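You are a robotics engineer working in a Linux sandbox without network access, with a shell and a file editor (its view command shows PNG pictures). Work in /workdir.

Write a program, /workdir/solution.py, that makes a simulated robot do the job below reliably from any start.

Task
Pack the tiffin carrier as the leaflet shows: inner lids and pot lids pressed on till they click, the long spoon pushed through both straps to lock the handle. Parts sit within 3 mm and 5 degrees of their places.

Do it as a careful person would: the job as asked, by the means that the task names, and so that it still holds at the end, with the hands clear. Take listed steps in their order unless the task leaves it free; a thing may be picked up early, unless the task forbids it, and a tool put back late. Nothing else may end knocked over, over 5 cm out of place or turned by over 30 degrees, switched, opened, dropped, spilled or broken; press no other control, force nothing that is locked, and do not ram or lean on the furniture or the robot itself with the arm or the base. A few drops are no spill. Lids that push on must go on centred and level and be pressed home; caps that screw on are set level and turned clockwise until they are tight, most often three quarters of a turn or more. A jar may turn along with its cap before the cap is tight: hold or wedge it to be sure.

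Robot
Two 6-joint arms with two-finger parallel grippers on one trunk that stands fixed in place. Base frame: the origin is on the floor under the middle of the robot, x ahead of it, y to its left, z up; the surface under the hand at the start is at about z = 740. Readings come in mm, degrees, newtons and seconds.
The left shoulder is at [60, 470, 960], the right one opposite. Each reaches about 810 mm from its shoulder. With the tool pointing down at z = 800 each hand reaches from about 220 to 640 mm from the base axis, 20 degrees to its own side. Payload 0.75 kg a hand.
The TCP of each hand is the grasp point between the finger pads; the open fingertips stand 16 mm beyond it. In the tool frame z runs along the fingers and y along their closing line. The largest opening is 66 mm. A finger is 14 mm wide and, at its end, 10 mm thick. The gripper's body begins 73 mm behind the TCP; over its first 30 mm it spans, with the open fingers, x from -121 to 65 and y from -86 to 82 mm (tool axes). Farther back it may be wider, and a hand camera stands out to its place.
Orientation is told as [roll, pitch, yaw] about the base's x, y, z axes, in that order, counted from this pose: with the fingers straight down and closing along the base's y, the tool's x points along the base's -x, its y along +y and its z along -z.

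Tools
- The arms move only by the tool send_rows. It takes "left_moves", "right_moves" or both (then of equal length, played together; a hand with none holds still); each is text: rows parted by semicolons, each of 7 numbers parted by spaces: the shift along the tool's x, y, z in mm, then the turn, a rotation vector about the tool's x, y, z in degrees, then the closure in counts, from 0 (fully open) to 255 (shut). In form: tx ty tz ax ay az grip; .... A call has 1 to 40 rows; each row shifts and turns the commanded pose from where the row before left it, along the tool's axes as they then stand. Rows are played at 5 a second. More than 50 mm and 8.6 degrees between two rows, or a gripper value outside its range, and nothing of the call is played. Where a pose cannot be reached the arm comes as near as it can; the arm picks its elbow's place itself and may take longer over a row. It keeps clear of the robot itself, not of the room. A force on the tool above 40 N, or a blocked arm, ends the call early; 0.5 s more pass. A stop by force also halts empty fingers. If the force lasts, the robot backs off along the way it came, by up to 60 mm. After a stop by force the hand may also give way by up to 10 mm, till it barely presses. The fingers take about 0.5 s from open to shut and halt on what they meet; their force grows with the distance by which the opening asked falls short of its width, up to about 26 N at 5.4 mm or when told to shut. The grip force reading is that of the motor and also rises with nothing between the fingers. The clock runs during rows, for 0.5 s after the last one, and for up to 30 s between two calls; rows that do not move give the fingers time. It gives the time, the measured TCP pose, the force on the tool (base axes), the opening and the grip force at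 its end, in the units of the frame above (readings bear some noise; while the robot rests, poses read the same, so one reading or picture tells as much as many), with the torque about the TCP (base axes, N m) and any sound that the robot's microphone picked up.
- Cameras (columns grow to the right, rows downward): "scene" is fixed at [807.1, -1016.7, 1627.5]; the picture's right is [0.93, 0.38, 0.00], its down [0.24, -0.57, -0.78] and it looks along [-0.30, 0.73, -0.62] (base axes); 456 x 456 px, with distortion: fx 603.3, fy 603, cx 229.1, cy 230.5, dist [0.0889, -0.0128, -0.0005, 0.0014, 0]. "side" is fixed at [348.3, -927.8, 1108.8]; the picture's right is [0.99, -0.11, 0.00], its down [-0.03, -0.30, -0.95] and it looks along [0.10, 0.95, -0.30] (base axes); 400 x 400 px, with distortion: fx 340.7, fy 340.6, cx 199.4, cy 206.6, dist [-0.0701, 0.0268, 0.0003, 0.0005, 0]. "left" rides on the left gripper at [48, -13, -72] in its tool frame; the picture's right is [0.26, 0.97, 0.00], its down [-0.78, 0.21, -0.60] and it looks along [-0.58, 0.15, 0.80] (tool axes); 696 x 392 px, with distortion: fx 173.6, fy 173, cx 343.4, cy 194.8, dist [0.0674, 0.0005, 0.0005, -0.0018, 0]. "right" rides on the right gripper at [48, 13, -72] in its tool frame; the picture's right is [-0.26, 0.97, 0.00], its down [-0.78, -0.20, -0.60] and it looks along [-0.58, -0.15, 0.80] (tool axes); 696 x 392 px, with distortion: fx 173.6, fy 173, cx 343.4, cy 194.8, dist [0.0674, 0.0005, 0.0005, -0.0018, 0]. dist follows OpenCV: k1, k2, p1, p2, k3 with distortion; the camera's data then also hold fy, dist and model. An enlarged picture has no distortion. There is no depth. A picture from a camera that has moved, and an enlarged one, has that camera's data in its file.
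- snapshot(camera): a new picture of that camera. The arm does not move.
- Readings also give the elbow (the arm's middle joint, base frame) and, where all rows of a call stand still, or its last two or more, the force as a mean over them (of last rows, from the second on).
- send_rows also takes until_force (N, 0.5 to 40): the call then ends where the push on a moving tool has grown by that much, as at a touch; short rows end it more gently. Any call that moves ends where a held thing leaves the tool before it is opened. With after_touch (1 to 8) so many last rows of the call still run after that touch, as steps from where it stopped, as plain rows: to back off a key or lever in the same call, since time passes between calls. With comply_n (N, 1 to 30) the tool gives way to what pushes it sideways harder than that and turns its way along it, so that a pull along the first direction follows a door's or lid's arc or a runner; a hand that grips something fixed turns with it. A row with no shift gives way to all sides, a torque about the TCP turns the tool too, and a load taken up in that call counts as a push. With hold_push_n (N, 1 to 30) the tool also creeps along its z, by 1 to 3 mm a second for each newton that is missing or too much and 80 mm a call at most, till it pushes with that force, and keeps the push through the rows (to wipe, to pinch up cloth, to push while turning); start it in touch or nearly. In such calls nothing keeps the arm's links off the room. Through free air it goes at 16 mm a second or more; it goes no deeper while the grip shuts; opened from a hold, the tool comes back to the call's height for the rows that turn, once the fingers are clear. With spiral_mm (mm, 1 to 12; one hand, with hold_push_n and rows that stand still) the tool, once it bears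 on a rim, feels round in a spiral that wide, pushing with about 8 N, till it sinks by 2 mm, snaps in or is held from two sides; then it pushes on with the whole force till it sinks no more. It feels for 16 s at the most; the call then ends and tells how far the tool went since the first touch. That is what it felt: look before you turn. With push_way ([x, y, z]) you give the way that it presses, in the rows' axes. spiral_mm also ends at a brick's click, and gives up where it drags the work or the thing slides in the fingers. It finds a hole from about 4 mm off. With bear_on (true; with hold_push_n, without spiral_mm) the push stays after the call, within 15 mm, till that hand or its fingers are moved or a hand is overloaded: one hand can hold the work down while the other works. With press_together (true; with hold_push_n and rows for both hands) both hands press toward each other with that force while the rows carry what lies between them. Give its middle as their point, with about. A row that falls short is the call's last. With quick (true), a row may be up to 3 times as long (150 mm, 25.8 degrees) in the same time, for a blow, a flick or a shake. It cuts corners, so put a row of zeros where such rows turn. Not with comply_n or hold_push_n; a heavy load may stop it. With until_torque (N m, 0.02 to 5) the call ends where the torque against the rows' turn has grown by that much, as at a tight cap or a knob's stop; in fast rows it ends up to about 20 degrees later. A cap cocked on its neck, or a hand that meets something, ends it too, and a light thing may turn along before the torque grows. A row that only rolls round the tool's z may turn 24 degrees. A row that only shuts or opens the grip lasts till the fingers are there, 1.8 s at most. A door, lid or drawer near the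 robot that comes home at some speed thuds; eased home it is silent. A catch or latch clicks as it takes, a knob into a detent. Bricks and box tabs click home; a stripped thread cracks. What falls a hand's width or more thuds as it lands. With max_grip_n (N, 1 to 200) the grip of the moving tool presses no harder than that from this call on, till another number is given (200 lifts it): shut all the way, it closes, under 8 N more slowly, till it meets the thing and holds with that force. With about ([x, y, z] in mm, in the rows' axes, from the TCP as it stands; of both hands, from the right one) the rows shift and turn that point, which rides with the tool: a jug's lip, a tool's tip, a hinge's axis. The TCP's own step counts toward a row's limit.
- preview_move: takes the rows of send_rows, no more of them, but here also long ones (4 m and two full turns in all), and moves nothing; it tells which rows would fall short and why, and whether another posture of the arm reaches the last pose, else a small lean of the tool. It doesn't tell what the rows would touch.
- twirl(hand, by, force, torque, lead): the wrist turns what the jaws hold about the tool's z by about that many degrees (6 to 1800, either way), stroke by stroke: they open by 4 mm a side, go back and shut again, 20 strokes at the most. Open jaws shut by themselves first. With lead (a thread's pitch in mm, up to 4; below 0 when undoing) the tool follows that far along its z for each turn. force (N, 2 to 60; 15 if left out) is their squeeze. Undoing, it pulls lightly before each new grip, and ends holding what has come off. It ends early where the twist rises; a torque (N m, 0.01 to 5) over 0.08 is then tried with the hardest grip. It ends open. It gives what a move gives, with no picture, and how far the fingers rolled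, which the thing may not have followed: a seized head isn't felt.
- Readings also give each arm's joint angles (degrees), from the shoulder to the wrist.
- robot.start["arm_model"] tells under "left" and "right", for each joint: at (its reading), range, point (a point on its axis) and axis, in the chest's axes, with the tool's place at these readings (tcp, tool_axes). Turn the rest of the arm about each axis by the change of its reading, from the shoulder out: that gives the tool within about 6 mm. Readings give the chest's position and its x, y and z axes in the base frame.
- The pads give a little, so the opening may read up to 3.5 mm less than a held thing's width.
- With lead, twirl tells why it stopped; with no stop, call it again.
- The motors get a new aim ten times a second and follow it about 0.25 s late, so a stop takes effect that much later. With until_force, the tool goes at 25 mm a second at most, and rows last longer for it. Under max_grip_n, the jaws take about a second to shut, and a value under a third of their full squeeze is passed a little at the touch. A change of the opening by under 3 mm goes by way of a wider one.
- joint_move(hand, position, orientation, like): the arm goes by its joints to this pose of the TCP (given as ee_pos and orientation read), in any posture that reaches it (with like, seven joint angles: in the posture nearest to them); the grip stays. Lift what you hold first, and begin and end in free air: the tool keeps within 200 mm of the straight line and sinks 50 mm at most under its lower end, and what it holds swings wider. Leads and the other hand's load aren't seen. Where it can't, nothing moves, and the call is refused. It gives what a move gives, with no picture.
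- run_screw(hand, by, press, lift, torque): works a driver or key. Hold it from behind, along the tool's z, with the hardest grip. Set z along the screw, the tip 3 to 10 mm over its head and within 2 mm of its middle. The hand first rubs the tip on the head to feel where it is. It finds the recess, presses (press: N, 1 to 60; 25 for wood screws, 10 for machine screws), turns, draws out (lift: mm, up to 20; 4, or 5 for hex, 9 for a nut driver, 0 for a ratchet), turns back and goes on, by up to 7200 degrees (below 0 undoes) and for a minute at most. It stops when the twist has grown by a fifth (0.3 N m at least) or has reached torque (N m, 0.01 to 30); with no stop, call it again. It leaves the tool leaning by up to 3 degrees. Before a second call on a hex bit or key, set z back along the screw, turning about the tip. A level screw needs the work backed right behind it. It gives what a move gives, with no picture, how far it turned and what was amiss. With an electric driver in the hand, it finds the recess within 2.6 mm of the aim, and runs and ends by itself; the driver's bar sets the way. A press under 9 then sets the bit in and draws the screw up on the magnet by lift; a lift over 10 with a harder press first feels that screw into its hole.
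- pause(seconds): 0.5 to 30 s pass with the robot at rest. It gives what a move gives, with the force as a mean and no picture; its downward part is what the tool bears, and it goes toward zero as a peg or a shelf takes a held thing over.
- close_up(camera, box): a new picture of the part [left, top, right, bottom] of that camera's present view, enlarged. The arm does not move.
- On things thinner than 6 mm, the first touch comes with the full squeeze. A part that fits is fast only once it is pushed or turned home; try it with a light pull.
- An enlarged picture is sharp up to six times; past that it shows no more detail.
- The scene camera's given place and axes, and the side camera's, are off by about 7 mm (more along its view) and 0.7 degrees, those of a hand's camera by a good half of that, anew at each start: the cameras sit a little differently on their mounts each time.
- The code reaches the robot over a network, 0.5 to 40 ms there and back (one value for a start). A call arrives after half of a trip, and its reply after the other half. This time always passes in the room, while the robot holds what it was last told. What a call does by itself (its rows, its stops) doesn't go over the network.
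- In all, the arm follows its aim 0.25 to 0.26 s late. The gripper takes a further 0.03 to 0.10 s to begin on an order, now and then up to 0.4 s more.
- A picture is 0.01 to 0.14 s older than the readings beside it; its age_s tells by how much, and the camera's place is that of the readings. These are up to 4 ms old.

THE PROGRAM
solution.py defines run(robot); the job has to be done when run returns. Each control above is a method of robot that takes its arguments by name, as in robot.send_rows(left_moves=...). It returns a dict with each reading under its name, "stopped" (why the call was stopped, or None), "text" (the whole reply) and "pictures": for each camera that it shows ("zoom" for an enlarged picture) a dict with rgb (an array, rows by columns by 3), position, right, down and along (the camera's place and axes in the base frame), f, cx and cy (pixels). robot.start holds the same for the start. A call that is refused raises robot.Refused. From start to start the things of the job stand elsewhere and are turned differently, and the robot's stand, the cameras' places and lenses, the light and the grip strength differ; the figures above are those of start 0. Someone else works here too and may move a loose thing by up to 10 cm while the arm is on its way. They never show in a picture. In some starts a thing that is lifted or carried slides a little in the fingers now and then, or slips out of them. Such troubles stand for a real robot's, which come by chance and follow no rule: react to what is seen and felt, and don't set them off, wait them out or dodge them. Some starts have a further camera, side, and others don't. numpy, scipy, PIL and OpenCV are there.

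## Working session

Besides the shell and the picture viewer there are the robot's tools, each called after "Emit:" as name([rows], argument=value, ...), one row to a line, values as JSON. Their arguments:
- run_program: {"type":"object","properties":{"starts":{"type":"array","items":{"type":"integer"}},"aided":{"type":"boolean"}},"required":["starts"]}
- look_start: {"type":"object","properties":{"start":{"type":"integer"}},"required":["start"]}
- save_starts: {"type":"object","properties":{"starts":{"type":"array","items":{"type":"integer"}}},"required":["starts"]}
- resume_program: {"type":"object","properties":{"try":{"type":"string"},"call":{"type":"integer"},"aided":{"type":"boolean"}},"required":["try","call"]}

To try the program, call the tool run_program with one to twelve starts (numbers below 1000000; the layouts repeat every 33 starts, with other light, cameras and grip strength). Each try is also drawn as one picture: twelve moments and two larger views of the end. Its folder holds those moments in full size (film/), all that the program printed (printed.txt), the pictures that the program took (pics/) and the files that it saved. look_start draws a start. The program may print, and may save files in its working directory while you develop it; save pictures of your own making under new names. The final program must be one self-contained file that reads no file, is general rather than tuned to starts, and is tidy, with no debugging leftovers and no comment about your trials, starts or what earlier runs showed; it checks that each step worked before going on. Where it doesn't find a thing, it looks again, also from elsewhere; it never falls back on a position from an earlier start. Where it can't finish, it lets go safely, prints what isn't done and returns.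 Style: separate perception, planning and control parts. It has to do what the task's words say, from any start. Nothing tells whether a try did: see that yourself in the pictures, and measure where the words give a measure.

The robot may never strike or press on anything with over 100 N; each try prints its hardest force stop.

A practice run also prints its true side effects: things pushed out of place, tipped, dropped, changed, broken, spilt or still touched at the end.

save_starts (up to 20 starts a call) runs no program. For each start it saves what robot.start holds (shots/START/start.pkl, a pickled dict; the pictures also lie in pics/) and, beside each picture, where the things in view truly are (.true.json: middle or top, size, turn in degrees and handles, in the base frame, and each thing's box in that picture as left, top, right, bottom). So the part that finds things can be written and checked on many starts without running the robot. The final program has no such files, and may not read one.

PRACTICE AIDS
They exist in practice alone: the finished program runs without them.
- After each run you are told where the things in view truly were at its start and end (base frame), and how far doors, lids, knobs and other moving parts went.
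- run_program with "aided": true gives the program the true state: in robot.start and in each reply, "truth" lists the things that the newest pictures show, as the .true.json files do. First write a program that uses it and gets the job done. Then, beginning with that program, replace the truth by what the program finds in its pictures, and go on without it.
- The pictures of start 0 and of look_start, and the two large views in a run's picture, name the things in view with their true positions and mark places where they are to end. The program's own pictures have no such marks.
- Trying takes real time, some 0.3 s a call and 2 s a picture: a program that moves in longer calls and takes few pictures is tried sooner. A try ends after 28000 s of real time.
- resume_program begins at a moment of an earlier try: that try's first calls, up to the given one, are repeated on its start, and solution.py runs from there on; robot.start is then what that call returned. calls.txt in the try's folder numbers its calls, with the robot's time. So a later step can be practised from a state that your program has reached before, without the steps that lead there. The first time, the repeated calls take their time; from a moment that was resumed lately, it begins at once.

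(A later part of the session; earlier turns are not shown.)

```bash
cd /workdir; cat src/e_planning.py
```

```text
# ======================================================================================
# Planning
# ======================================================================================

JOINT_LOW = rad([-120, -95, 36, -120, 18, -163])
JOINT_HIGH = rad([120, 67, 165, 120, 118, 163])
AMPLE, ROUTE_ROOM = 14.0, 24.0
CRUISE, LOAD_CRUISE = BOARD_TOP + 58, BOARD_TOP + 6
UNREACHABLE, ROOMY_PICK, GOOD_PLAN, FINE_PLAN = -99.0, 8.0, 15.0, 23.0
BETWEEN_ARMS, STAND_EDGE = np.array([350.0, 0.0, BOARD_TOP]), np.array([178.0, 0.0, 840.0])


def joint_margin(side, poses):
    """How far inside their limits the joints stay, in degrees."""
    q = inverse(side, poses)
    return deg(np.minimum(q - JOINT_LOW, JOINT_HIGH - q)).min(-1)


def nearest_to_hulls(poses, cloud, hulls, limit):
    """For each pose of the hulls, the distance to the cloud, up to a limit."""
    nearest = np.full(len(poses), limit)
    corners = np.concatenate([hull.corners for hull in hulls])
    low, high = corners.min(0) - limit, corners.max(0) + limit
    middles = poses[:, :3, :3] @ ((low + high) / 2) + poses[:, :3, 3]
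    reach = norm(high - low) / 2
    cloud = cloud[((cloud > middles.min(0) - reach) & (cloud < middles.max(0) + reach)).all(1)]
    local = (cloud.astype(np.float32) - poses[:, None, :3, 3].astype(np.float32)) @ poses[:, :3, :3].astype(np.float32)
    which, index = np.nonzero(((local > low) & (local < high)).all(2))
    if len(which):
        np.minimum.at(nearest, which, np.min([hull.distance(local[which, index]) for hull in hulls], axis=0))
    return nearest


def least(poses, hulls, way=(0, 0, 1)):
    """For each pose of the hulls, their least coordinate along a way."""
    corners = np.concatenate([hull.corners for hull in hulls])
    return (np.array(way) @ poses[:, :3, :3] @ corners.T).min(1) + poses[:, :3, 3] @ way


def off_stand(poses, hulls):
    """For each pose of some boxes, their distance to the robot's stand, which lies behind and below its edge."""
    ways = turn("y", -rad([0, 30, 60, 90]))[:, :3, 0]
    corners = np.einsum("nwi,hci->nwhc", ways @ poses[:, :3, :3], [hull.corners for hull in hulls], optimize=True)
    return (corners.min(3) + ((poses[:, :3, 3] - STAND_EDGE) @ ways.T)[..., None]).max(1).min(1)


def surroundings(board, things):
    """Points that fence off the leaflet behind the board and the things, and the basin beside it."""
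    length, depth = BOARD_HALF
    behind = box(span(-length - 40, length + 40, 14), [depth + 28], span(-10, 270, 14))
    for thing in things:
        along, back, _ = apply(inv(board), thing.place)
        if back > depth + 15:
            near = np.abs(behind[:, 0] - along) < thing.shape.radius + 70
            behind[near, 1] = np.maximum(behind[near, 1], back + thing.shape.radius + 15)
    behind[:, 1] += 0.4 * (behind[:, 2] + 10)
    beside = box(span(-length - 160, -length - 25, 14), span(-depth, depth + 100, 14), [75])
    return apply(board, np.r_[behind, beside])


class Room:
    """Answers how much room a hand, and what it holds, has among the things."""

    def __init__(self, things, board, touched=None, held=None):
        clouds = [thing.cloud() for thing in things if thing not in (touched, held)]
        self.cloud = np.concatenate(clouds + [surroundings(board, things)])
        self.all = self.cloud if touched is None else np.concatenate([self.cloud, touched.cloud()])
        self.board, self.plan_view = board, cKDTree(self.cloud[:, :2])
        self.tall = self.cloud[self.cloud[:, 2] > BOARD_TOP + 80][::3]
        self.wall = max(board[1, 3] + BOARD_HALF[0] + 215, SHOULDER["left"][1] + 95)

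    def over_ground(self, poses):
        """How high the fingertips are over the board, or beside it over the table."""
        on_board = (np.abs(apply(inv(self.board), poses[:, :3, 3])[:, :2]) < BOARD_HALF - 12).all(1)
        return least(poses, [jaws_hull(30)]) - np.where(on_board, BOARD_TOP, TABLE_TOP)

    def grounded(self, poses):
        """Tool poses, raised a little where the fingertips would otherwise be in the ground."""
        return shifted(poses, np.clip(1 - self.over_ground(poses), 0, 12)[:, None, None] * UP)[:, 0]

    def for_hand(self, side, poses, opening, limit=AMPLE, slack=0.0):
        """Clearance at each pose; the fingers may touch the thing that is to be touched."""
        room = np.full(len(poses), UNREACHABLE)
        ok = joint_margin(side, poses) > -slack
        if ok.any():
            T, fingers, body = poses[ok], [jaws_hull(round(opening))], body_hulls(side)
            room[ok] = np.min([nearest_to_hulls(T, self.cloud, fingers, limit), nearest_to_hulls(T, self.all, body, limit),
                               least(T, body) - BOARD_TOP, 8 * self.over_ground(T), off_stand(T, body),
                               least(T, body, (0, -1, 0)) + self.wall, self.for_forearm(side, T)], axis=0)
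        return room

    def for_forearm(self, side, poses):
        wrist, elbow = wrist_of(poses)[:, None], elbow_of(side, inverse(side, poses))[:, None]
        f = np.clip(((self.tall - wrist) * (elbow - wrist)).sum(2) / FOREARM**2, 0, 1)
        nearest = norm(self.tall - wrist - f[..., None] * (elbow - wrist), axis=2).min(1)
        return np.minimum(nearest, self.wall - np.maximum(wrist, elbow)[:, 0, 1]) - 45

    def for_thing(self, shape, poses, limit=AMPLE):
        return nearest_to_hulls(poses, self.cloud, shape.hulls, limit)

    def peril(self, shape, places):
        """How bad a thing's fall from some places would be: from high up, onto others or off the board."""
        gaps = self.plan_view.query(places[:, :2])[0] - shape.radius
        inside = (BOARD_HALF - np.abs(apply(inv(self.board), places)[:, :2])).min(1) - shape.radius / 2
        return np.minimum((places[:, 2] - BOARD_TOP) / 40, 3)**2 + 4 * np.clip(1 - np.minimum(gaps, inside) / 15, 0, 1)


def merit(side, room, poses):
    """Rates ways (last axis) by their least clearance and by how easy they are on the arm; the hand is best upright."""
    q, (_, lean, rise) = inverse(side, poses), np.moveaxis(poses[..., -1, 2, :3], -1, 0)
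    strain = np.maximum(0, 62 - deg(q[..., 2])).max(-1) / 8 + np.maximum(0, 35 - deg(q[..., 4])).max(-1) / 8
    tightest = room.min(-1)
    ease = 6 * np.log(np.maximum(tightest, -1) + 1.3) + 3 * np.minimum(tightest + 1, 0)
    return np.where((tightest > -5) & (rise < -0.4), ease - strain - 0.4 * q[..., -1, 5]**2 - 3.2 * lean**2, UNREACHABLE)


BACK_OFF, LIFT = 80.0, 38.0
FROM_ABOVE = np.outer([LIFT, 20, 0], UP)
# How far beside its seat and how high over it a thing begins its way in.
ENTRIES = {"tier": (130, 30), "carrier lid": (130, 28), "inner lid": (130, 38), "pot": (115, 64), "pot lid": (115, 44),
           "handle": (65, 42)}


def entry_ways(step, frame):
    """The ways of a thing to its seat, as shifts from the seat in the base frame.

    The spoon comes along the straps' line, the handle from any side, and all else across that line, and then down.
    """
    along, across = upright(frame)[:3, :2].T
    if step.kind == "spoon":
        return [np.outer([175, 130, 80, 40, 0], along)]
    aside, rise = ENTRIES[step.kind]
    rise = max(rise, 50 - step.seat[2, 3]) * UP
    sides = [across, -across] + [along, -along] * (step.kind == "handle")
    return [np.r_[np.outer([1, 0.8, 0.63, 0.48, 0.35, 0.23, 0.11, 0], aside * side) + rise, np.outer([0.6, 0.3, 0], rise)]
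            for side in sides]


def shifted(poses, way):
    """Each pose moved by each shift of a way, or of a way of its own."""
    out = np.repeat(poses[:, None], np.shape(way)[-2], axis=1)
    out[..., :3, 3] += way
    return out


@dataclass
class Options:
    """A hand's poses for each turn of a thing, with their ratings and the ways that lead to them."""
    poses: np.ndarray
    ratings: np.ndarray
    ways: np.ndarray


def pick_options(room, side, lying_at, shape, grasp):
    """Options to take a thing from the table: in along the fingers or else from above, and out upwards."""
    meant = lying_at @ shape.symmetries() @ grasp.pose
    grasped, above = room.grounded(meant), np.outer([55, LIFT, 20, 0], UP)
    along = -np.array([BACK_OFF, 45, 20, 0])[:, None] * grasped[:, None, :3, 2]
    poses = np.concatenate([shifted(grasped, above[:-1]), shifted(grasped, along)], axis=1)
    clearance = room.for_hand(side, poses.reshape(-1, 4, 4), grasp.open_to, slack=0 if grasp.seats else 2).reshape(poses.shape[:2])
    slanting, steep = (merit(side, clearance[:, way], poses[:, way]) for way in ([1, 2, 3, 4, 5, 6], [0, 1, 2, 6]))
    raised = (grasped - meant)[:, 2, 3]
    ratings = np.maximum(slanting, steep - 4) - 0.8 * raised - 6 * np.maximum(raised - 7, 0)
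    return Options(meant, ratings, np.where((steep - 4 > slanting)[:, None, None], above, along))


def place_options(room, side, seat, thing, hold, opening, ways):
    """Options to bring a thing to a seat, by a way that starts near it; the hold is the tool's pose in the thing's axes."""
    seated, starts = seat @ thing.shape.symmetries() @ hold, shifted(seat[None], [way[0] for way in ways])[0]
    distances = norm(starts[:, :3, 3] - thing.place, axis=1)
    drawbacks = (AMPLE - room.for_thing(thing.shape, starts)) / 2 + (distances - distances.min()) / 60
    ratings = []
    for way, drawback in zip(ways, drawbacks):
        poses = shifted(seated, way)
        clearance = room.for_hand(side, poses.reshape(-1, 4, 4), opening).reshape(poses.shape[:2])
        ratings.append(merit(side, clearance, poses) - drawback)
    return Options(seated, np.max(ratings, axis=0), np.array(ways)[np.argmax(ratings, axis=0)])


@dataclass
class Plan:
    """Takes a thing to a seat with one hand; `pick` and `place` are the tool's poses."""
    rating: float = UNREACHABLE
    side: str = None
    grasp: Grasp = None
    pick: np.ndarray = None
    pick_way: np.ndarray = None
    place: np.ndarray = None
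    place_way: np.ndarray = None


@dataclass
class Transfer:
    """Takes a thing to a spot on the board, or without one to its seat."""
    thing: Thing
    plan: Plan
    spot: np.ndarray = None


def best_plan(picks, places):
    """The best match of pick options, keyed by (side, grasp), with the options that `places` gives for these."""
    best = Plan()
    for (side, grasp), pick in picks.items():
        if pick.ratings.max() > UNREACHABLE / 2:
            place = places(side, grasp)
            swing = np.abs(inverse(side, pick.poses)[:, None, 5] - inverse(side, place.poses)[None, :, 5])
            weaker, stronger = (f(pick.ratings[:, None], place.ratings) for f in (np.minimum, np.maximum))
            total = np.where(weaker > UNREACHABLE / 2, 1.2 * weaker + 0.8 * stronger - grasp.cost - 0.5 * swing, UNREACHABLE)
            i, j = np.unravel_index(total.argmax(), total.shape)
            if total[i, j] > best.rating:
                best = Plan(total[i, j], side, grasp, pick.poses[i], pick.ways[i], place.poses[j], place.ways[j])
    return best


class Planner:
    """Plans the transfers of one thing among the others as they lie; a (side, grasp) that was `tried` is rated lower."""

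    def __init__(self, things, board, thing, tried=()):
        self.others, self.board, self.thing = [other for other in things if other is not thing], board, thing
        self.room, self.tried = Room(things, board, thing), tried
        self.holds = list(itertools.product(SHOULDER, thing.shape.grasps))

    def picks(self, lying_at):
        thing = replace(self.thing, pose=lying_at)
        room = Room(self.others + [thing], self.board, thing)
        return {(side, grasp): pick_options(room, side, lying_at, thing.shape, grasp) for side, grasp in self.holds}

    def picks_in_carrier(self, ways):
        return {(side, grasp): place_options(self.room, side, self.thing.pose, self.thing, grasp.pose,
                                             grasp.free_at + 3, ways) for side, grasp in self.holds}

    def places(self, seat, ways, final=False):
        @lru_cache(maxsize=None)
        def options(side, grasp):
            found = place_options(self.room, side, seat, self.thing, grasp.pose, grasp.free_at, ways)
            drawback = 2 * self.tried.count((side, grasp)) - UNREACHABLE * (final and not grasp.seats)
            return replace(found, ratings=found.ratings - drawback)
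        return options

    def free_spots(self, near, count, apart=55):
        """Poses on the board with room around them, spread out and close to a place; a fallen handle is left tipped."""
        half = BOARD_HALF - self.thing.shape.radius - 10
        spots = apply(self.board, box(span(-half[0], half[0], 10), span(-half[1], half[1], 10), [0]))
        clutter = cKDTree(np.concatenate([other.cloud()[:, :2] for other in self.others]))
        gaps = clutter.query(spots[:, :2])[0] - self.thing.shape.radius
        for other in self.others:
            gaps[norm((spots - other.place)[:, :2], axis=1) < other.shape.cloud[:, 1].max()] = 0
        worth, chosen = np.where(gaps > 12, 3 * np.minimum(gaps, 25) - norm(spots - near, axis=1), -np.inf), []
        while len(chosen) < count and np.isfinite(worth.max()):
            chosen.append(spots[worth.argmax()])
            worth[norm(spots - chosen[-1], axis=1) < apart] = -np.inf
        attitudes = [shift(z=max(0, -self.thing.shape.cloud[:, 2].min()))]
        if self.thing.kind == "fallen handle":
            attitudes = turn("z", rad([0, 60, -60, 120, -120, 180])) @ HANDLE_TIPPED @ inv(HANDLE_FALLEN)
        return [shift(*spot) @ turn("z", yaw_of(self.thing.pose)) @ attitude for spot in chosen for attitude in attitudes]

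    def rests(self):
        """The spoon's poses on its rest; no other thing has any."""
        return [other.pose @ T @ SPOON_ON_REST for other in self.others for T in other.shape.symmetries()
                if (self.thing.kind, other.kind) == ("spoon", "rest")]

    def relay(self, later, onward):
        """The best stop on the board, rated by the worse of the two transfers.

        `later` is the planner for the second transfer, and `onward` gives its place options.
        """
        picks, best = self.picks(self.thing.pose), Transfer(self.thing, Plan())
        for spot in self.rests() + self.free_spots(BETWEEN_ARMS, 12, 28) + self.free_spots(called(self.others, "frame").place, 8):
            first = best_plan(picks, self.places(spot, [FROM_ABOVE]))
            if first.rating > best.plan.rating:
                first.rating = min(first.rating, best_plan(later.picks(spot), onward).rating)
                best = max(best, Transfer(self.thing, first, spot), key=lambda transfer: transfer.plan.rating)
            if best.plan.rating > FINE_PLAN:
                break
        return best

    def righting(self):
        """The best transfer that stands a fallen handle up."""
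        picks, spots = self.picks(self.thing.pose), self.free_spots(self.thing.place, 3) + self.free_spots(BETWEEN_ARMS, 3)
        return max((Transfer(self.thing, best_plan(picks, self.places(spot, [FROM_ABOVE])), spot) for spot in spots),
                   key=lambda transfer: transfer.plan.rating - separation(transfer.spot, self.thing.pose)[0] / 100)

    def safe_spots(self, side, grasp, hand, near):
        """Transfers of the held thing to the spoon's rest and to free spots near a place, the best first."""
        here = {(side, grasp): Options(hand[None], np.zeros(1), [None])}
        for spots in (self.rests(), self.free_spots(near, 4), self.free_spots(self.thing.place, 16)):
            transfers = [Transfer(self.thing, best_plan(here, self.places(spot, [FROM_ABOVE])), spot) for spot in spots]
            yield from sorted((t for t in transfers if t.plan.side), key=lambda t: -t.plan.rating)[:3]


def seat_of(step, things):
    """A step's seat. A lid goes where its vessel is; all else shares a little of the stray of the tier that it goes into."""
    frame, seat = called(things, "frame").pose, step.seat.copy()
    packed = {thing.name: thing for thing in things if thing.packed}
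    if step.closes in packed and not packed[step.closes].closed:
        seat[:2, 3] = apply(inv(frame), packed[step.closes].place)[:2]
    elif step.into in packed:
        seat[:2, 3] += 0.3 * apply(inv(frame), packed[step.into].place)[:2]
    return frame @ seat


def stray_of(step, things):
    """How far a step's thing is beside its place in the frame or, less strictly, in the tier; the holes guide the spoon."""
    thing, tier = (apply(inv(called(things, "frame").pose), called(things, name).place)[:2] for name in (step.name, step.into))
    off = (thing - step.seat[:2, 3]) * [1, step.kind != "spoon"]
    return max(norm(off), norm(off - tier) - 0.5)


def side_view(room, side, frame):
    """The tool's pose in which its camera sees the spoon's bowl and the near strap from the side, square to the shaft."""
    aimed = DOWN @ turn("y", rad(12)) @ shift(-17, -13 if side == "right" else 13, -75)
    angles = rad(list(itertools.product((45, 30, 15, -15, -30, -45), range(0, 360, 30))))
    poses = frame @ shift(80, 0, STRAP_HOLE) @ turn("x", angles[:, 0]) @ turn("z", angles[:, 1]) @ aimed
    ratings = merit(side, room.for_hand(side, poses, WIDE_OPEN)[:, None], poses[:, None])
    return poses[np.argmax(ratings + 6 * np.abs(angles[:, 0]))]


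def thing_for(step, things):
    """Of like things, the one nearest to the frame goes first."""
    fitting = [thing for thing in things if not thing.packed and thing.name in (step.name, step.kind)]
    return min(fitting, key=lambda thing: norm(thing.place - called(things, "frame").place), default=None)


def to_seat(planner, step, things):
    return planner.places(seat_of(step, things), entry_ways(step, called(things, "frame").pose), final=True)


def stages(things, steps):
    """Each step with its thing, and with all things as they will stand when its turn comes."""
    for step in steps:
        thing = thing_for(step, things)
        if thing is not None:
            yield step, thing, things
            things = [replace(other, pose=seat_of(step, things), packed=True) if other is thing else other for other in things]


def clearing(things, board, steps):
    """The transfer to a free spot of a thing that the growing stack would put out of reach, if there is one.

    A poor transfer is put off while the thing will be easier to take at a later stage.
    """
    def ease(thing, among):
        return max(pick.ratings.max() for (_, grasp), pick in Planner(among, board, thing).picks(thing.pose).items() if grasp.seats)

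    ahead = list(stages(things, steps))
    for k, (step, thing, then) in enumerate(ahead):
        if k and norm((thing.place - called(things, "frame").place)[:2]) < 260 and ease(thing, then) < ROOMY_PICK:
            later = Planner(then, board, thing)
            onward = to_seat(later, step, then)
            transfer = Planner(things, board, thing).relay(later, onward)
            if transfer.plan.rating > GOOD_PLAN:
                return transfer
            if (transfer.plan.rating > best_plan(later.picks(thing.pose), onward).rating + 4
                    and all(ease(thing, among) < ease(thing, things) + 1 for _, _, among in ahead[1:k])):
                return transfer
    return None


def transfer_for(step, thing, things, board, tried):
    """The next transfer of a step's thing: to its seat, or to a spot from which it gets there more safely."""
    planner = Planner(things, board, thing, tried)
    onward = to_seat(planner, step, things)
    if thing.kind == "fallen handle":
        return planner.righting()
    if thing.packed:
        return Transfer(thing, best_plan(planner.picks_in_carrier(entry_ways(step, called(things, "frame").pose)), onward))
    direct = Transfer(thing, best_plan(planner.picks(thing.pose), onward))
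    if direct.plan.rating < GOOD_PLAN:
        relay = planner.relay(planner, onward)
        if relay.plan.rating > direct.plan.rating + 4:
            return relay
    return direct


class Router:
    """Finds a clear way between two tool poses by growing two trees of moves towards each other.

    An empty hand moves by its joints. A `load` (a shape and its pose in the tool's axes) is kept
    level: the hand only shifts and turns about the vertical, and keeps it low over free board where it can.
    """

    def __init__(self, room, side, A, B, opening, load=None):
        self.room, self.side, self.opening, self.load = room, side, opening, load
        self.random, self.slack = np.random.default_rng(0), 2 - min(joint_margin(side, A), 0)
        if load is None:
            self.scale = np.array([500, 500, 400, 200, 200, 100.0])
            self.ends = inverse(side, np.array([A, B])) * self.scale
            self.low, self.high = JOINT_LOW * self.scale, JOINT_HIGH * self.scale
        else:
            x, y, z, w = Rotation.from_matrix(B[:3, :3] @ A[:3, :3].T).as_quat()
            change = inverse(side, B) - inverse(side, A)
            expected = change[0] - change[5] - 0.5 * change[3]
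            swing = expected + wrap(2 * np.arctan2(z, w) - expected)
            self.attitudes = A, turn("z", -swing) @ B
            self.ends = np.array([[*A[:3, 3], 0, 0], [*B[:3, 3], 120 * swing, 30]])
            self.low = self.ends.min(0) - [150, 150, 0, 120, 0]
            self.low[2] = A[2, 3] - least((A @ load[1])[None], load[0].hulls)[0] + LOAD_CRUISE + ROUTE_ROOM
            self.high = self.ends.max(0) + [100, 150, 150, 120, 0]
        self.end_rooms, self.wanted = self.clearances(self.poses(self.ends)), ROUTE_ROOM

    def poses(self, states):
        if self.load is None:
            return forward(self.side, states / self.scale)
        T = turn("z", states[:, 3] / 120) @ blend(*self.attitudes, states[:, 4] / 30)
        T[:, :3, 3] = states[:, :3]
        return T

    def clearances(self, poses):
        """For each pose, the hand's room, the room of its load, and the height to spare."""
        room = self.room.for_hand(self.side, poses, self.opening, ROUTE_ROOM, self.slack)
        if self.load is None:
            return np.c_[room, poses[:, 2, 3] - CRUISE]
        shape, carried = self.load[0], poses @ self.load[1]
        return np.c_[room, self.room.for_thing(shape, carried, ROUTE_ROOM), least(carried, shape.hulls) - LOAD_CRUISE]

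    def stretch(self, a, b):
        """The states from a towards b, as far as they are clear, and whether they reach b.

        Near an end of the route, each clearance may be as small as it is there.
        """
        states = np.linspace(a, b, int(norm(b - a) / 16) + 2)
        away = norm(states[:, None] - self.ends, axis=2)[..., None]
        growth = np.maximum(0.12, (self.wanted - self.end_rooms) / 130) * self.wanted / ROUTE_ROOM
        needed = np.minimum(self.wanted, (self.end_rooms + growth * away).min(1)) - 2
        for i in range(1, len(states), 10):
            blocked = (self.clearances(self.poses(states[i:i + 10])) < needed[i:i + 10]).any(1)
            if blocked.any():
                return states[:i + blocked.argmax()], False
        return states, True

    def search(self):
        trees = [[[end]] for end in self.ends]
        for attempt in range(400):
            near = self.ends[0] + self.random.random() * (self.ends[1] - self.ends[0])
            aim = near + self.random.normal(size=len(near)) * min(60 + 4 * attempt, 250)
            aim = self.ends[1] if attempt == 0 else np.clip(aim, self.low, self.high)
            branches = {}
            for k in (attempt % 2, 1 - attempt % 2):
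                branch = min(trees[k], key=lambda path: norm(path[-1] - aim))
                states, arrived = self.stretch(branch[-1], aim)
                aim = states[-1] if arrived else states[max(len(states) - 2, 0)]
                branches[k] = branch + [aim]
                trees[k].append(branches[k])
            if arrived:
                return branches[0] + branches[1][::-1][1:]
        return None

    @staticmethod
    def sampled(path):
        return np.concatenate([path[:1], *(np.linspace(a, b, int(norm(b - a) / 10) + 2)[1:] for a, b in zip(path[:-1], path[1:]))])

    def cost(self, path):
        states = self.sampled(path)
        weights = np.ones(len(states))
        if self.load is not None:
            weights += self.room.peril(self.load[0], (self.poses(states) @ self.load[1])[:, :3, 3])
        return norm(np.diff(states, axis=0), axis=1) @ (weights[1:] + weights[:-1]) / 2 + 6 * len(path)

    def detour(self, a, b):
        """A random way from a to b: straight, or for a load often with a corner, which is often a low one."""
        if self.load is None or self.random.random() < 0.25:
            return [a, b]
        corner = a + self.random.uniform(0, 1) * (b - a) + self.random.normal(size=5) * self.random.uniform(0, 70) * [1, 1, 0.5, 0.3, 0]
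        corner[2] = self.low[2] if self.random.random() < 0.5 else max(corner[2], self.low[2])
        return [a, corner, b]

    def improve(self, path):
        """Replaces random stretches of a path by cheaper ones."""
        cost = self.cost(path)
        for _ in range(40 if self.load is None else 500):
            along = np.r_[0, np.cumsum(norm(np.diff(path, axis=0), axis=1) + 1e-6)]
            cut = np.sort(np.clip(self.random.uniform(-0.2, 1.2, 2), 0, 1)) * along[-1]
            way = self.detour(*(np.array([np.interp(s, along, c) for c in np.transpose(path)]) for s in cut))
            other = [p for p, s in zip(path, along) if s < cut[0]] + way + [p for p, s in zip(path, along) if s > cut[1]]
            other_cost = self.cost(other)
            if other_cost < cost - 1 and all(self.stretch(a, b)[1] for a, b in zip(way[:-1], way[1:])):
                path, cost = other, other_cost
        return path

    def route(self):
        """The tool's poses along the way, with its corners rounded, or None if there is none."""
        if self.end_rooms[:, 0].min() <= UNREACHABLE:
            return None
        path = self.search()
        if path is None:
            self.wanted = ROUTE_ROOM / 2
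            path = self.search()
        if path is None:
            return None
        states = self.sampled(self.improve(path))
        for _ in range(2):
            states[1:-1] = (states[:-2] + 2 * states[1:-1] + states[2:]) / 4
        return self.poses(states[1:])
```

```bash
cd /workdir; cat dev/drops.py; echo ------; cat dev/drops_spoon.py; echo -----; cat dev/logger.py; cat src/f_control.py
```

```text
# ---------------- development: the fingers are opened on purpose, to try the recovery ----------------
DROPS={}
def _plan_drops(j,r,robot):
    rnd=np.random.default_rng(int(abs(sum(robot.start['left_ee_pos'])*10+sum(robot.start['right_ee_pos'])*1000))); names=list(dict.fromkeys(s.name for s in j.steps))
    for n in [rnd.choice(names[:6]),*rnd.choice(names[6:12],2,replace=False)]: DROPS[str(n)]=('share',rnd.uniform(.03,.95))
    DROPS['spoon']=('mm',rnd.uniform(4,150)) if rnd.random()<.55 else ('share',rnd.uniform(.4,1.02))
    print('forced drops',DROPS,file=LOG)
wrapm(Job,'__init__',after=_plan_drops)
_real_send=Arm.send
def _send_drop(a,commands):
    j=G['job']; h=j.hold
    if h and h.arm is a and j.steps and j.step.name in DROPS and h.thing.kind==j.step.kind and G.get('carrying') is h:
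        kind,v=DROPS[j.step.name]; seat=j.seat[:3,3]; D=v if kind=='mm' else max(10,v*norm(h.taken_from[:3,3]-seat))
        for i,c in enumerate(commands):
            p=(a.model.tool(c-a.sag)@h.inside)[:3,3]
            if norm(p-seat)<D:
                del DROPS[j.step.name]; _real_send(a,commands[:i+1][:-1] or commands[:1]); a.closure=int(np.interp(a.width+22,[0,66],[255,0])); _real_send(a,[commands[i]]*2)
                say('   FORCED DROP of',j.step.name,'at',f1(p),'from seat',f1(p-seat)); raise Mishap('dropped on purpose')
    return _real_send(a,commands)
Arm.send=_send_drop
wrapm(Job,'insert',before=lambda j,plan,again: G.update(carrying=j.hold))
------

# ---------------- development: the fingers are opened on purpose, to try the recovery ----------------
DROPS={}
def _plan_drops(j,r,robot):
    rnd=np.random.default_rng(int(abs(sum(robot.start['left_ee_pos'])*10+sum(robot.start['right_ee_pos'])*1000))); names=list(dict.fromkeys(s.name for s in j.steps))
    if rnd.random()<.7: DROPS['spoon']=('mm',rnd.uniform(4,130)) if rnd.random()<.6 else ('share',rnd.uniform(.6,1.02))
    print('forced drops',DROPS,file=LOG)
wrapm(Job,'__init__',after=_plan_drops)
_real_send=Arm.send
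def _send_drop(a,commands):
    j=G['job']; h=j.hold
    if h and h.arm is a and j.steps and j.step.name in DROPS and h.thing.kind==j.step.kind and G.get('carrying') is h:
        kind,v=DROPS[j.step.name]; seat=j.seat[:3,3]; D=v if kind=='mm' else max(10,v*norm(h.taken_from[:3,3]-seat))
        for i,c in enumerate(commands):
            p=(a.model.tool(c-a.sag)@h.inside)[:3,3]
            if norm(p-seat)<D:
                del DROPS[j.step.name]; _real_send(a,commands[:i+1][:-1] or commands[:1]); a.closure=int(np.interp(a.width+22,[0,66],[255,0])); _real_send(a,[commands[i]]*2)
                say('   FORCED DROP of',j.step.name,'at',f1(p),'from seat',f1(p-seat)); raise Mishap('dropped on purpose')
    return _real_send(a,commands)
Arm.send=_send_drop
wrapm(Job,'insert',before=lambda j,plan,again: G.update(carrying=j.hold))
-----


# ---------------- development log ----------------
import pickle,time,traceback
np.set_printoptions(linewidth=220,suppress=True,precision=1)
LOG=open('log.txt','w'); EV=[]; G={'truth':{},'n':0,'pics':0}
def say(*a):
    print('[%d %.0f]'%(G['n'],G['job'].link.readings['t']),*a,file=LOG,flush=True)
def f1(v): return '('+' '.join('%.1f'%x for x in np.ravel(v))+')'
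def tru(thing,near=None):
    c=[t for t in G.get('now') or [] if NAME.get(t['name'],t['name']) in (thing.name,thing.kind)]
    if not c: return None
    ref=thing.place if near is None else near
    t=min(c,key=lambda t:norm(np.array(t['centre'])-ref)); p=np.array(t['centre'],float)
    if thing.kind=='frame': p[2]=750
    elif thing.kind!='spoon': p[2]-=thing.shape.height/2
    return p,t
def mid(thing,T=None):
    T=thing.pose if T is None else T
    if thing.kind=='frame': return T[:3,3]
    return T[:3,3] if thing.kind=='spoon' else apply(T,[0,0,thing.shape.height/2])-[0,0,thing.shape.height/2]
def wrapm(cls,name,before=None,after=None):
    old=getattr(cls,name)
    def new(self,*a,**k):
        if before: before(self,*a,**k)
        r=old(self,*a,**k)
        if after:
            try: after(self,r,*a,**k)
            except Exception: say('logger',traceback.format_exc()[-300:])
        return r
    setattr(cls,name,new)
class Spy:
    def __init__(s,robot): s.robot=robot; s.start=robot.start; s.Refused=robot.Refused
    def send_rows(s,**k): return s.robot.send_rows(**k)
    def close_up(s,camera,box):
        r=s.robot.close_up(camera=camera,box=box); G['n']+=1; G['pics']+=1; p=r['pictures']['zoom']; p['index']=G['pics']
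        G['now']=(G.get('now') or [])*G.get('fresh',0)+(r.get('truth') or []); G['fresh']=1
        EV.append(('pic',G['n'],dict({k:v for k,v in p.items() if k!='rgb'},cam=camera,truth=r.get('truth'))))
        return r
def _play(self,r,side,rows):
    G['n']+=1; G['fresh']=0
    if r or self.readings.get('heard'): say('   !!',r,self.readings.get('heard'))
wrapm(Link,'play',after=_play)
def _vinit(self,r,picture,*a,**k): self.index=picture['index']
wrapm(View,'read',after=_vinit)
NM={id(v):k for k,v in SHAPES.items()}
def _winit(w,r,picture,camera,views,doubt=1): w.idle=[vrec(v) for v in views[1:]]
wrapm(Watch,'__init__',after=_winit)
def vrec(v): return dict(index=v.index,camera=v.camera(),idle=v.idle) if isinstance(v,Watch) else dict(index=v.index,opening=v.opening,error=v.model.error.copy(),told=v.model.told_mount)
def state(t): return [(x.name,x.kind,x.pose.copy(),x.packed,x.closed) for x in t.things]
def tag(t): return '%s%d/%d'%('' if t.found else 'FAIL',t.seen,100*t.agreement)
_follow=follow
def follow(views,parts,start,spread,others,pivot,guesses=()):
    t=_follow(views,parts,start,spread,others,pivot,guesses); T=t.pose() if t.found else None
    EV.append(('follow',G['n'],dict(views=[vrec(v) for v in views],parts=[(NM[id(s)],p) for s,p in parts],start=start,spread=spread,pivot=pivot,out=T,others=[([(NM[id(s)],p) for s,p in o.parts],o.pose()) for o in others],step=G['job'].steps[0].name)))
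    G.setdefault('fits',[]).append(tag(t)); return t
def _watch(j,r,view,thing): G['watches']=[vrec(w) for w in r]
wrapm(Job,'watch',after=_watch)
def _sight0(j,views,thing,all_round=False): G.pop('watches',None); G['pend']=dict(views=[vrec(v) for v in views],before=state(j.table),board=j.table.board,thing=j.table.things.index(thing),step=j.step.name)
def _sight(j,r,views,thing,all_round=False):
    if 'watches' in G and len(views)==2: G['pend']['views']+=G['watches']
    else: G.pop('pend')
wrapm(Job,'sight_carrier',before=_sight0,after=_sight)
def _see(t,r,views,thing,spread,pivot=None,watches=(),guesses=()):
    e=G.pop('pend',None)
    if e: e.update(spread=spread,pivot=pivot,after=state(t)); EV.append(('round',G['n'],e)); G['fits'].append('='+tag(r)); G['seen']=thing.pose.copy()
wrapm(Table,'see',after=_see)
_gone=gone_along
def gone_along(*a):
    r=_gone(*a); say('     carrier went',r); return r
wrapm(Table,'lines_up',after=lambda t,r,w,*a: G.setdefault('fits',[]).append('W%s%.0f'%('' if r else 'FAIL',norm(apply(twist(w.model.error),apply(inv(w.camera()),t.frame.place))-apply(inv(w.camera()),t.frame.place)))))
wrapm(Table,'take_stock',before=lambda t,views,step: EV.append(('stock',G['n'],dict(views=[vrec(v) for v in views],before=state(t),board=t.board,step=step.name))))
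def _route(r,out):
    if out is None: EV.append(('noway',G['n'],dict(things=state(G['job'].table),board=r.room.board,side=r.side,ends=r.poses(r.ends),opening=r.opening,load=r.load and (NM[id(r.load[0])],r.load[1]),held=G['job'].hold and G['job'].table.things.index(G['job'].hold.thing)))); say('   no way',f1(r.end_rooms))
    elif r.load: say('     route',len(out),'high',int((np.array([(T@r.load[1])[2,3] for T in out])>820).sum()))
wrapm(Router,'route',after=_route)
def fits(): return ' '.join(G.pop('fits',[])[-7:])
def _survey(j,r):
    say('survey missing',r,'board',f1(j.table.board[:2,3]),*[h[0]+f1(deg(a.model.error[:6]))+f1(a.model.error[9:12]) for h,a in j.arms.items()])
    say('   ',' '.join('%s%s%s'%(t.name,f1(t.place),'^%d'%deg(lean_of(t.pose)) if lean_of(t.pose)>.04 else '') for t in j.table.things))
wrapm(Job,'survey',after=_survey)
def _pick0(j,thing,plan): say('== pick',thing.name,plan.side,'rating %.0f'%plan.rating,'tilt %.0f'%deg(lean_of(plan.pick@DOWN)),'heading %.0f>%.0f'%(deg(yaw_of(plan.pick@DOWN)),deg(yaw_of(plan.place@DOWN))),'again'*thing.packed); G['was']=thing.pose.copy()
def _hinit(h,r,arm,thing,grasp):
    s=replace(thing.shape,samples=360).symmetries()@grasp.pose; e=min((untwist(inv(T)@inv(h.inside)) for T in s),key=lambda e:norm(e[3:]))
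    say('   grasp: seen-survey',f1(thing.place-G['was'][:3,3]),'tool err',f1(e[:3]),'width',arm.width,fits()); G['in0']=h.inside
wrapm(Job,'approach',before=_pick0); wrapm(Hold,'__init__',after=_hinit)
def inhand(h):
    d=untwist(inv(G['in0'])@h.inside); G['in0']=h.inside; t=tru(h.thing,h.pose[:3,3])
    return 'hand'+f1(d[:3])+f1(deg(d[3:]))+' lean %.1f'%deg(lean_of(h.pose))+('/%s'%t[1].get('tilt') if t else '')
wrapm(Job,'lift',after=lambda j,r: say('   lifted',*((inhand(j.hold),'w',j.hold.arm.width) if r else ('SET BACK',)),fits()))
def _align(j,r,place,all_round=False,play=1):
    step=j.step; h=j.hold; fr=j.table.frame; rel=mid(h.thing,h.pose)-j.seat[:3,3]; ref=j.vessel if j.vessel and not j.vessel.closed else fr; a,b=tru(h.thing,h.pose[:3,3]),tru(ref); s=''
    if a and b:
        true=a[0]-np.r_[b[0][:2],750+step.seat[2,3]]-(0 if ref is not fr else upright(fr.pose)[:3,:3]@(inv(fr.pose)@j.seat)[:3,3]*[1,1,0]); s='ERR'+f1(rel-true)
    say('   align'+'*'*all_round,f1(rel),s,inhand(h),'fr',f1(fr.place),'%.1f %.1f'%(deg(lean_of(fr.pose)),deg(yaw_of(fr.pose))),fits())
wrapm(Job,'align',after=_align)
def _bear(a,r,goal,force=0): say('     bear %.0f'%force,f1(a.pose[:3,3]-goal[:3,3]),'F',f1(a.link.readings[a.side+'_force']))
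wrapm(Arm,'bear',after=_bear)
def _glide(a,r,goal,way,d): say('     glide',f1(a.pose[:3,3]-goal[:3,3]-way*d[-1]))
wrapm(Arm,'glide',after=_glide)
def _send0(a,commands): G['cmd']=(a,commands[-1],commands[0])
def _send(a,r,commands):
    d=separation(forward(a.side,a.command),forward(a.side,a.joints))[0]
    if d>G.get('lagmax',18): G['lagmax']=d; say('     lag %.0f'%d,f1(deg(a.joints)),f1(deg(a.command-a.joints)))
wrapm(Arm,'send',before=_send0,after=_send); wrapm(Arm,'fall_short',before=lambda a: say('   !! SHORT',a.link.readings['text'].split('out of reach')[1][:200]))
def _inspect(j,r,t,arm):
    a,b=tru(t),tru(j.table.frame); fr=j.table.frame.pose; s=''; step=j.step; off=inv(fr@step.seat)@G['seen'] 
    if a and b: s='TRUE'+f1(upright(fr)[:3,:3].T@(a[0]-b[0])-step.seat[:3,3])+' tilt %s frame %s %s'%(a[1].get('tilt'),f1(b[0][:2]),b[1]['yaw'])
    say('   inspect',r,'stack',' '.join('%.0f,%.0f'%tuple(upright(fr)[:2,:2].T@(tru(x)[0]-b[0])[:2]) for x in j.table.things if x.packed and x.kind=='tier' and b and tru(x)),'|',f1(off[:3,3]),'%.1f'%deg(lean_of(off)),s,fits())
wrapm(Job,'sits',after=_inspect)
wrapm(Job,'put_down',before=lambda j,spot,plan: say('   put down at',f1(spot[:3,3])))
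def _minit(m,r,text):
    say('   MISHAP',text,fits(),*(('q',f1(deg(G['cmd'][0].joints)),'first',f1(deg(G['cmd'][2])),'last',f1(deg(G['cmd'][1])),'F',f1(G['job'].link.readings[G['cmd'][0].side+'_force'])) if 'stopped' in text else ())); G['mis']=G.get('mis',0)+1
    G['texts']=G.get('texts',[])[-2:]+[text]
    if G['mis']>12 or G['texts']==[text]*3 and 'on purpose' not in text: raise Abort()
Mishap.__init__=lambda self,text:(Exception.__init__(self,text),_minit(self,None,text))[0]
wrapm(Job,'__init__',after=lambda j,r,robot: G.update(job=j))
class Abort(BaseException): pass
def traced(name):
    old=getattr(Job,name)
    def new(self,*a):
        try: return old(self,*a)
        except Mishap: raise
        except Exception:
            say('   BUG',traceback.format_exc()[-900:]); G['mis']=G.get('mis',0)+2
            if G['mis']>7: raise Abort()
            raise
    setattr(Job,name,new)
for _n in('attempt','survey','let_go'): traced(_n)
_run=run
def run(robot):
    try: _run(Spy(robot))
    except Abort: print('aborted')
    except Exception: print(traceback.format_exc()[-700:])
    finally: pickle.dump(EV,open('events.pkl','wb')); say('end cpu %.0f'%time.process_time())


# ======================================================================================
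# Control: one arm
# ======================================================================================

class Mishap(Exception):
    """Something did not go as planned."""


class NoWay(Mishap):
    """No clear way was found, and nothing has moved."""


class Link:
    """The robot, with its newest readings and the sounds since they were last cleared."""

    def __init__(self, robot):
        self.robot, self.readings, self.sounds = robot, robot.start, ""

    def play(self, side, rows):
        try:
            self.readings = self.robot.send_rows(**{side + "_moves": ";".join(rows)})
        except self.robot.Refused as refusal:
            raise Mishap(f"a move was refused ({refusal})")
        self.sounds += str(self.readings.get("heard") or "")
        return self.readings["stopped"]

    def picture(self, camera, place, points=None):
        """A picture from a camera that has a pose, enlarged on some points as far as they allow."""
        lens = self.robot.start["pictures"][camera]
        size = np.array(lens["rgb"].shape[1::-1])
        seen = apply(inv(place), np.zeros((0, 3)) if points is None else points)
        seen = seen[(seen[:, 2] > 20) & (np.abs(seen[:, :2]) < 0.45 * size / lens["f"] * seen[:, 2:]).all(1)]
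        low, high = np.zeros(2), size
        if len(seen):
            matrix = np.array([[lens["f"], 0, lens["cx"]], [0, lens["fy"], lens["cy"]], [0, 0, 1]])
            pixels = cv2.projectPoints(seen, np.zeros(3), np.zeros(3), matrix, np.array(lens["dist"], float))[0][:, 0]
            margin = 6 + 14 * lens["f"] / np.median(seen[:, 2])
            half = size / 2 * np.clip(((np.ptp(pixels, axis=0) + margin) / size).max(), 1 / 6, 1)
            middle = np.clip((pixels.min(0) + pixels.max(0)) / 2, half, size - half)
            low, high = middle - half, middle + half
        return self.robot.close_up(camera=camera, box=[int(edge) for edge in (*low, *high)])["pictures"]["zoom"]

    def tool(self, side):
        attitude = Rotation.from_euler("xyz", self.readings[side + "_orientation"], degrees=True).as_matrix()
        return pose(attitude @ DOWN[:3, :3], self.readings[side + "_ee_pos"])


def paced(keys, speed):
    """One pose a row along a path, at no more than `speed` mm a row, and slowly at its ends and corners."""
    poses = densify(keys, 1.0, rad(0.3))
    steps = np.diff(poses[:, :3, 3], axis=0)
    turns = np.arccos(np.clip((np.einsum("nij,nij->n", poses[1:, :3, :3], poses[:-1, :3, :3]) - 1) / 2, -1, 1))
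    lengths = np.maximum(np.maximum(norm(steps, axis=1), 280 * turns), 1e-6)
    along = np.r_[0, np.cumsum(lengths)]
    limits = np.full(len(along), float(speed))
    limits[[0, -1]] = min(4, speed)
    real = np.nonzero(norm(steps, axis=1) > 0.05)[0]
    kinks = norm(np.diff(unit(steps[real]), axis=0), axis=1)
    limits[real[1:]] = np.clip(6 / (kinks + 1e-6), min(4, speed), speed)
    speeds = np.sqrt((limits**2 + 14 * np.abs(along[:, None] - along)).min(1))
    times = np.r_[0, np.cumsum(2 * lengths / (speeds[1:] + speeds[:-1]))]
    count = max(1, int(np.ceil(times[-1] - 0.01)))
    return poses[np.minimum(np.searchsorted(times, np.arange(1, count + 1) * times[-1] / count - 1e-9), len(times) - 1)]


class Arm:
    """Moves one hand to true poses, making up for its soft joints' sag and play, and takes its pictures."""
    PLAY = rad([0.12, 0.78, 0.4, 0.13, 0.18, 0.13])
    STIFFNESS = deg([2000, 4500, 2300, 900, 1200, 300])

    def __init__(self, link, side):
        self.link, self.side = link, side
        self.model = ArmModel(side, inv(link.tool(side)) @ camera_pose(link.robot.start["pictures"][side]))
        self.command, self.sag, self.lead, self.closure = self.joints, np.zeros(6), np.zeros(6), 0
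        self.aimed = self.joints

    @property
    def joints(self):
        return inverse(self.side, self.link.tool(self.side))

    @property
    def pose(self):
        return self.model.tool(self.joints)

    @property
    def width(self):
        return self.link.readings[self.side + "_grip_width"]

    def send(self, commands):
        poses = forward(self.side, np.array([self.command, *commands]))
        steps = [untwist(inv(A) @ B) for A, B in zip(poses[:-1], poses[1:])]
        rows = [" ".join(f"{v:.4f}" for v in (*step[:3], *deg(step[3:]))) + f" {self.closure}" for step in steps]
        for first in range(0, len(rows), 40):
            stopped = self.link.play(self.side, rows[first:first + 40])
            if stopped:
                self.command = self.aimed = self.joints
                raise Mishap(stopped)
            self.command = commands[min(first + 40, len(rows)) - 1]
            if "out of reach" in self.link.readings["text"]:
                self.fall_short()

    def fall_short(self):
        """The robot has cut a move short: takes up its command where the hand is."""
        short = separation(forward(self.side, self.command - self.sag - self.lead), self.link.tool(self.side))[0]
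        self.command, self.aimed = self.joints + self.sag + self.lead, self.joints
        if short > 8:
            raise Mishap(f"the {self.side} hand doesn't get where it was sent")

    def drive(self, path):
        """Runs through joint angles, leading each joint by its play in the way that it turns."""
        commands = []
        for q in path:
            change = q - self.aimed
            self.lead = self.lead + np.clip(np.abs(change) / rad(0.12), 0, 1) * (np.sign(change) * self.PLAY - self.lead)
            self.aimed = q
            commands.append(q + self.lead + self.sag)
        self.send(commands)

    def move(self, *poses, speed=32):
        """Moves through free air, and learns from where the hand ends how the joints sag."""
        self.aimed = begun = self.joints
        self.lead = np.clip(self.command - begun - self.sag, -self.PLAY, self.PLAY)
        self.sag = self.command - begun - self.lead
        self.drive(self.model.joints(paced([self.pose, *poses], speed)))
        turned = np.abs(self.joints - begun)
        gain = np.select([turned > rad(3), turned > rad(0.15)], [0.8, 0.4], 0.25)
        self.sag = self.sag + gain * (self.aimed - self.joints)

    def glide(self, goal, way, distances):
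        """Closes in on a pose by short moves, each of which mends the sideways error of the last."""
        for distance in distances:
            self.move(shift(*way * distance) @ goal, speed=4)

    def bear(self, goal, force=0.0):
        """Goes to a pose while in touch with something, and bears down on it with a force (N)."""
        q = self.model.joints(goal)
        aim = q - force * jacobian(self.side, q, goal[:3, 3])[2] / self.STIFFNESS
        size = separation(forward(self.side, aim), forward(self.side, self.aimed))[0]
        self.drive(np.linspace(self.aimed, aim, int(size / 2.5) + 2)[1:])

    def relax(self):
        """Stops pushing any way, so that the hand stays where it is when it lets go."""
        self.aimed, self.lead = self.joints, np.zeros(6)
        self.send([self.aimed + self.sag])

    def sink(self, goal, height):
        """Goes down to a pose from a height over it, unless the hand is held up; returns the height that is left."""
        for aim in np.arange(height, -6, -6):
            self.bear(shift(z=aim) @ goal)
            if self.pose[2, 3] - goal[2, 3] > aim + 5:
                break
        return self.pose[2, 3] - goal[2, 3]

    def grip(self, opening):
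        self.closure = int(round(np.interp(opening, [0, 10, 17, 33, 49, 66], [255, 220, 190, 128, 64, 0])))
        self.send([self.command])

    def snap(self, points=None):
        return self.link.picture(self.side, self.pose @ self.model.mount(), points)

    def look(self, points=None):
        return View(self.snap(points), self.model, max(self.width, 0))
```

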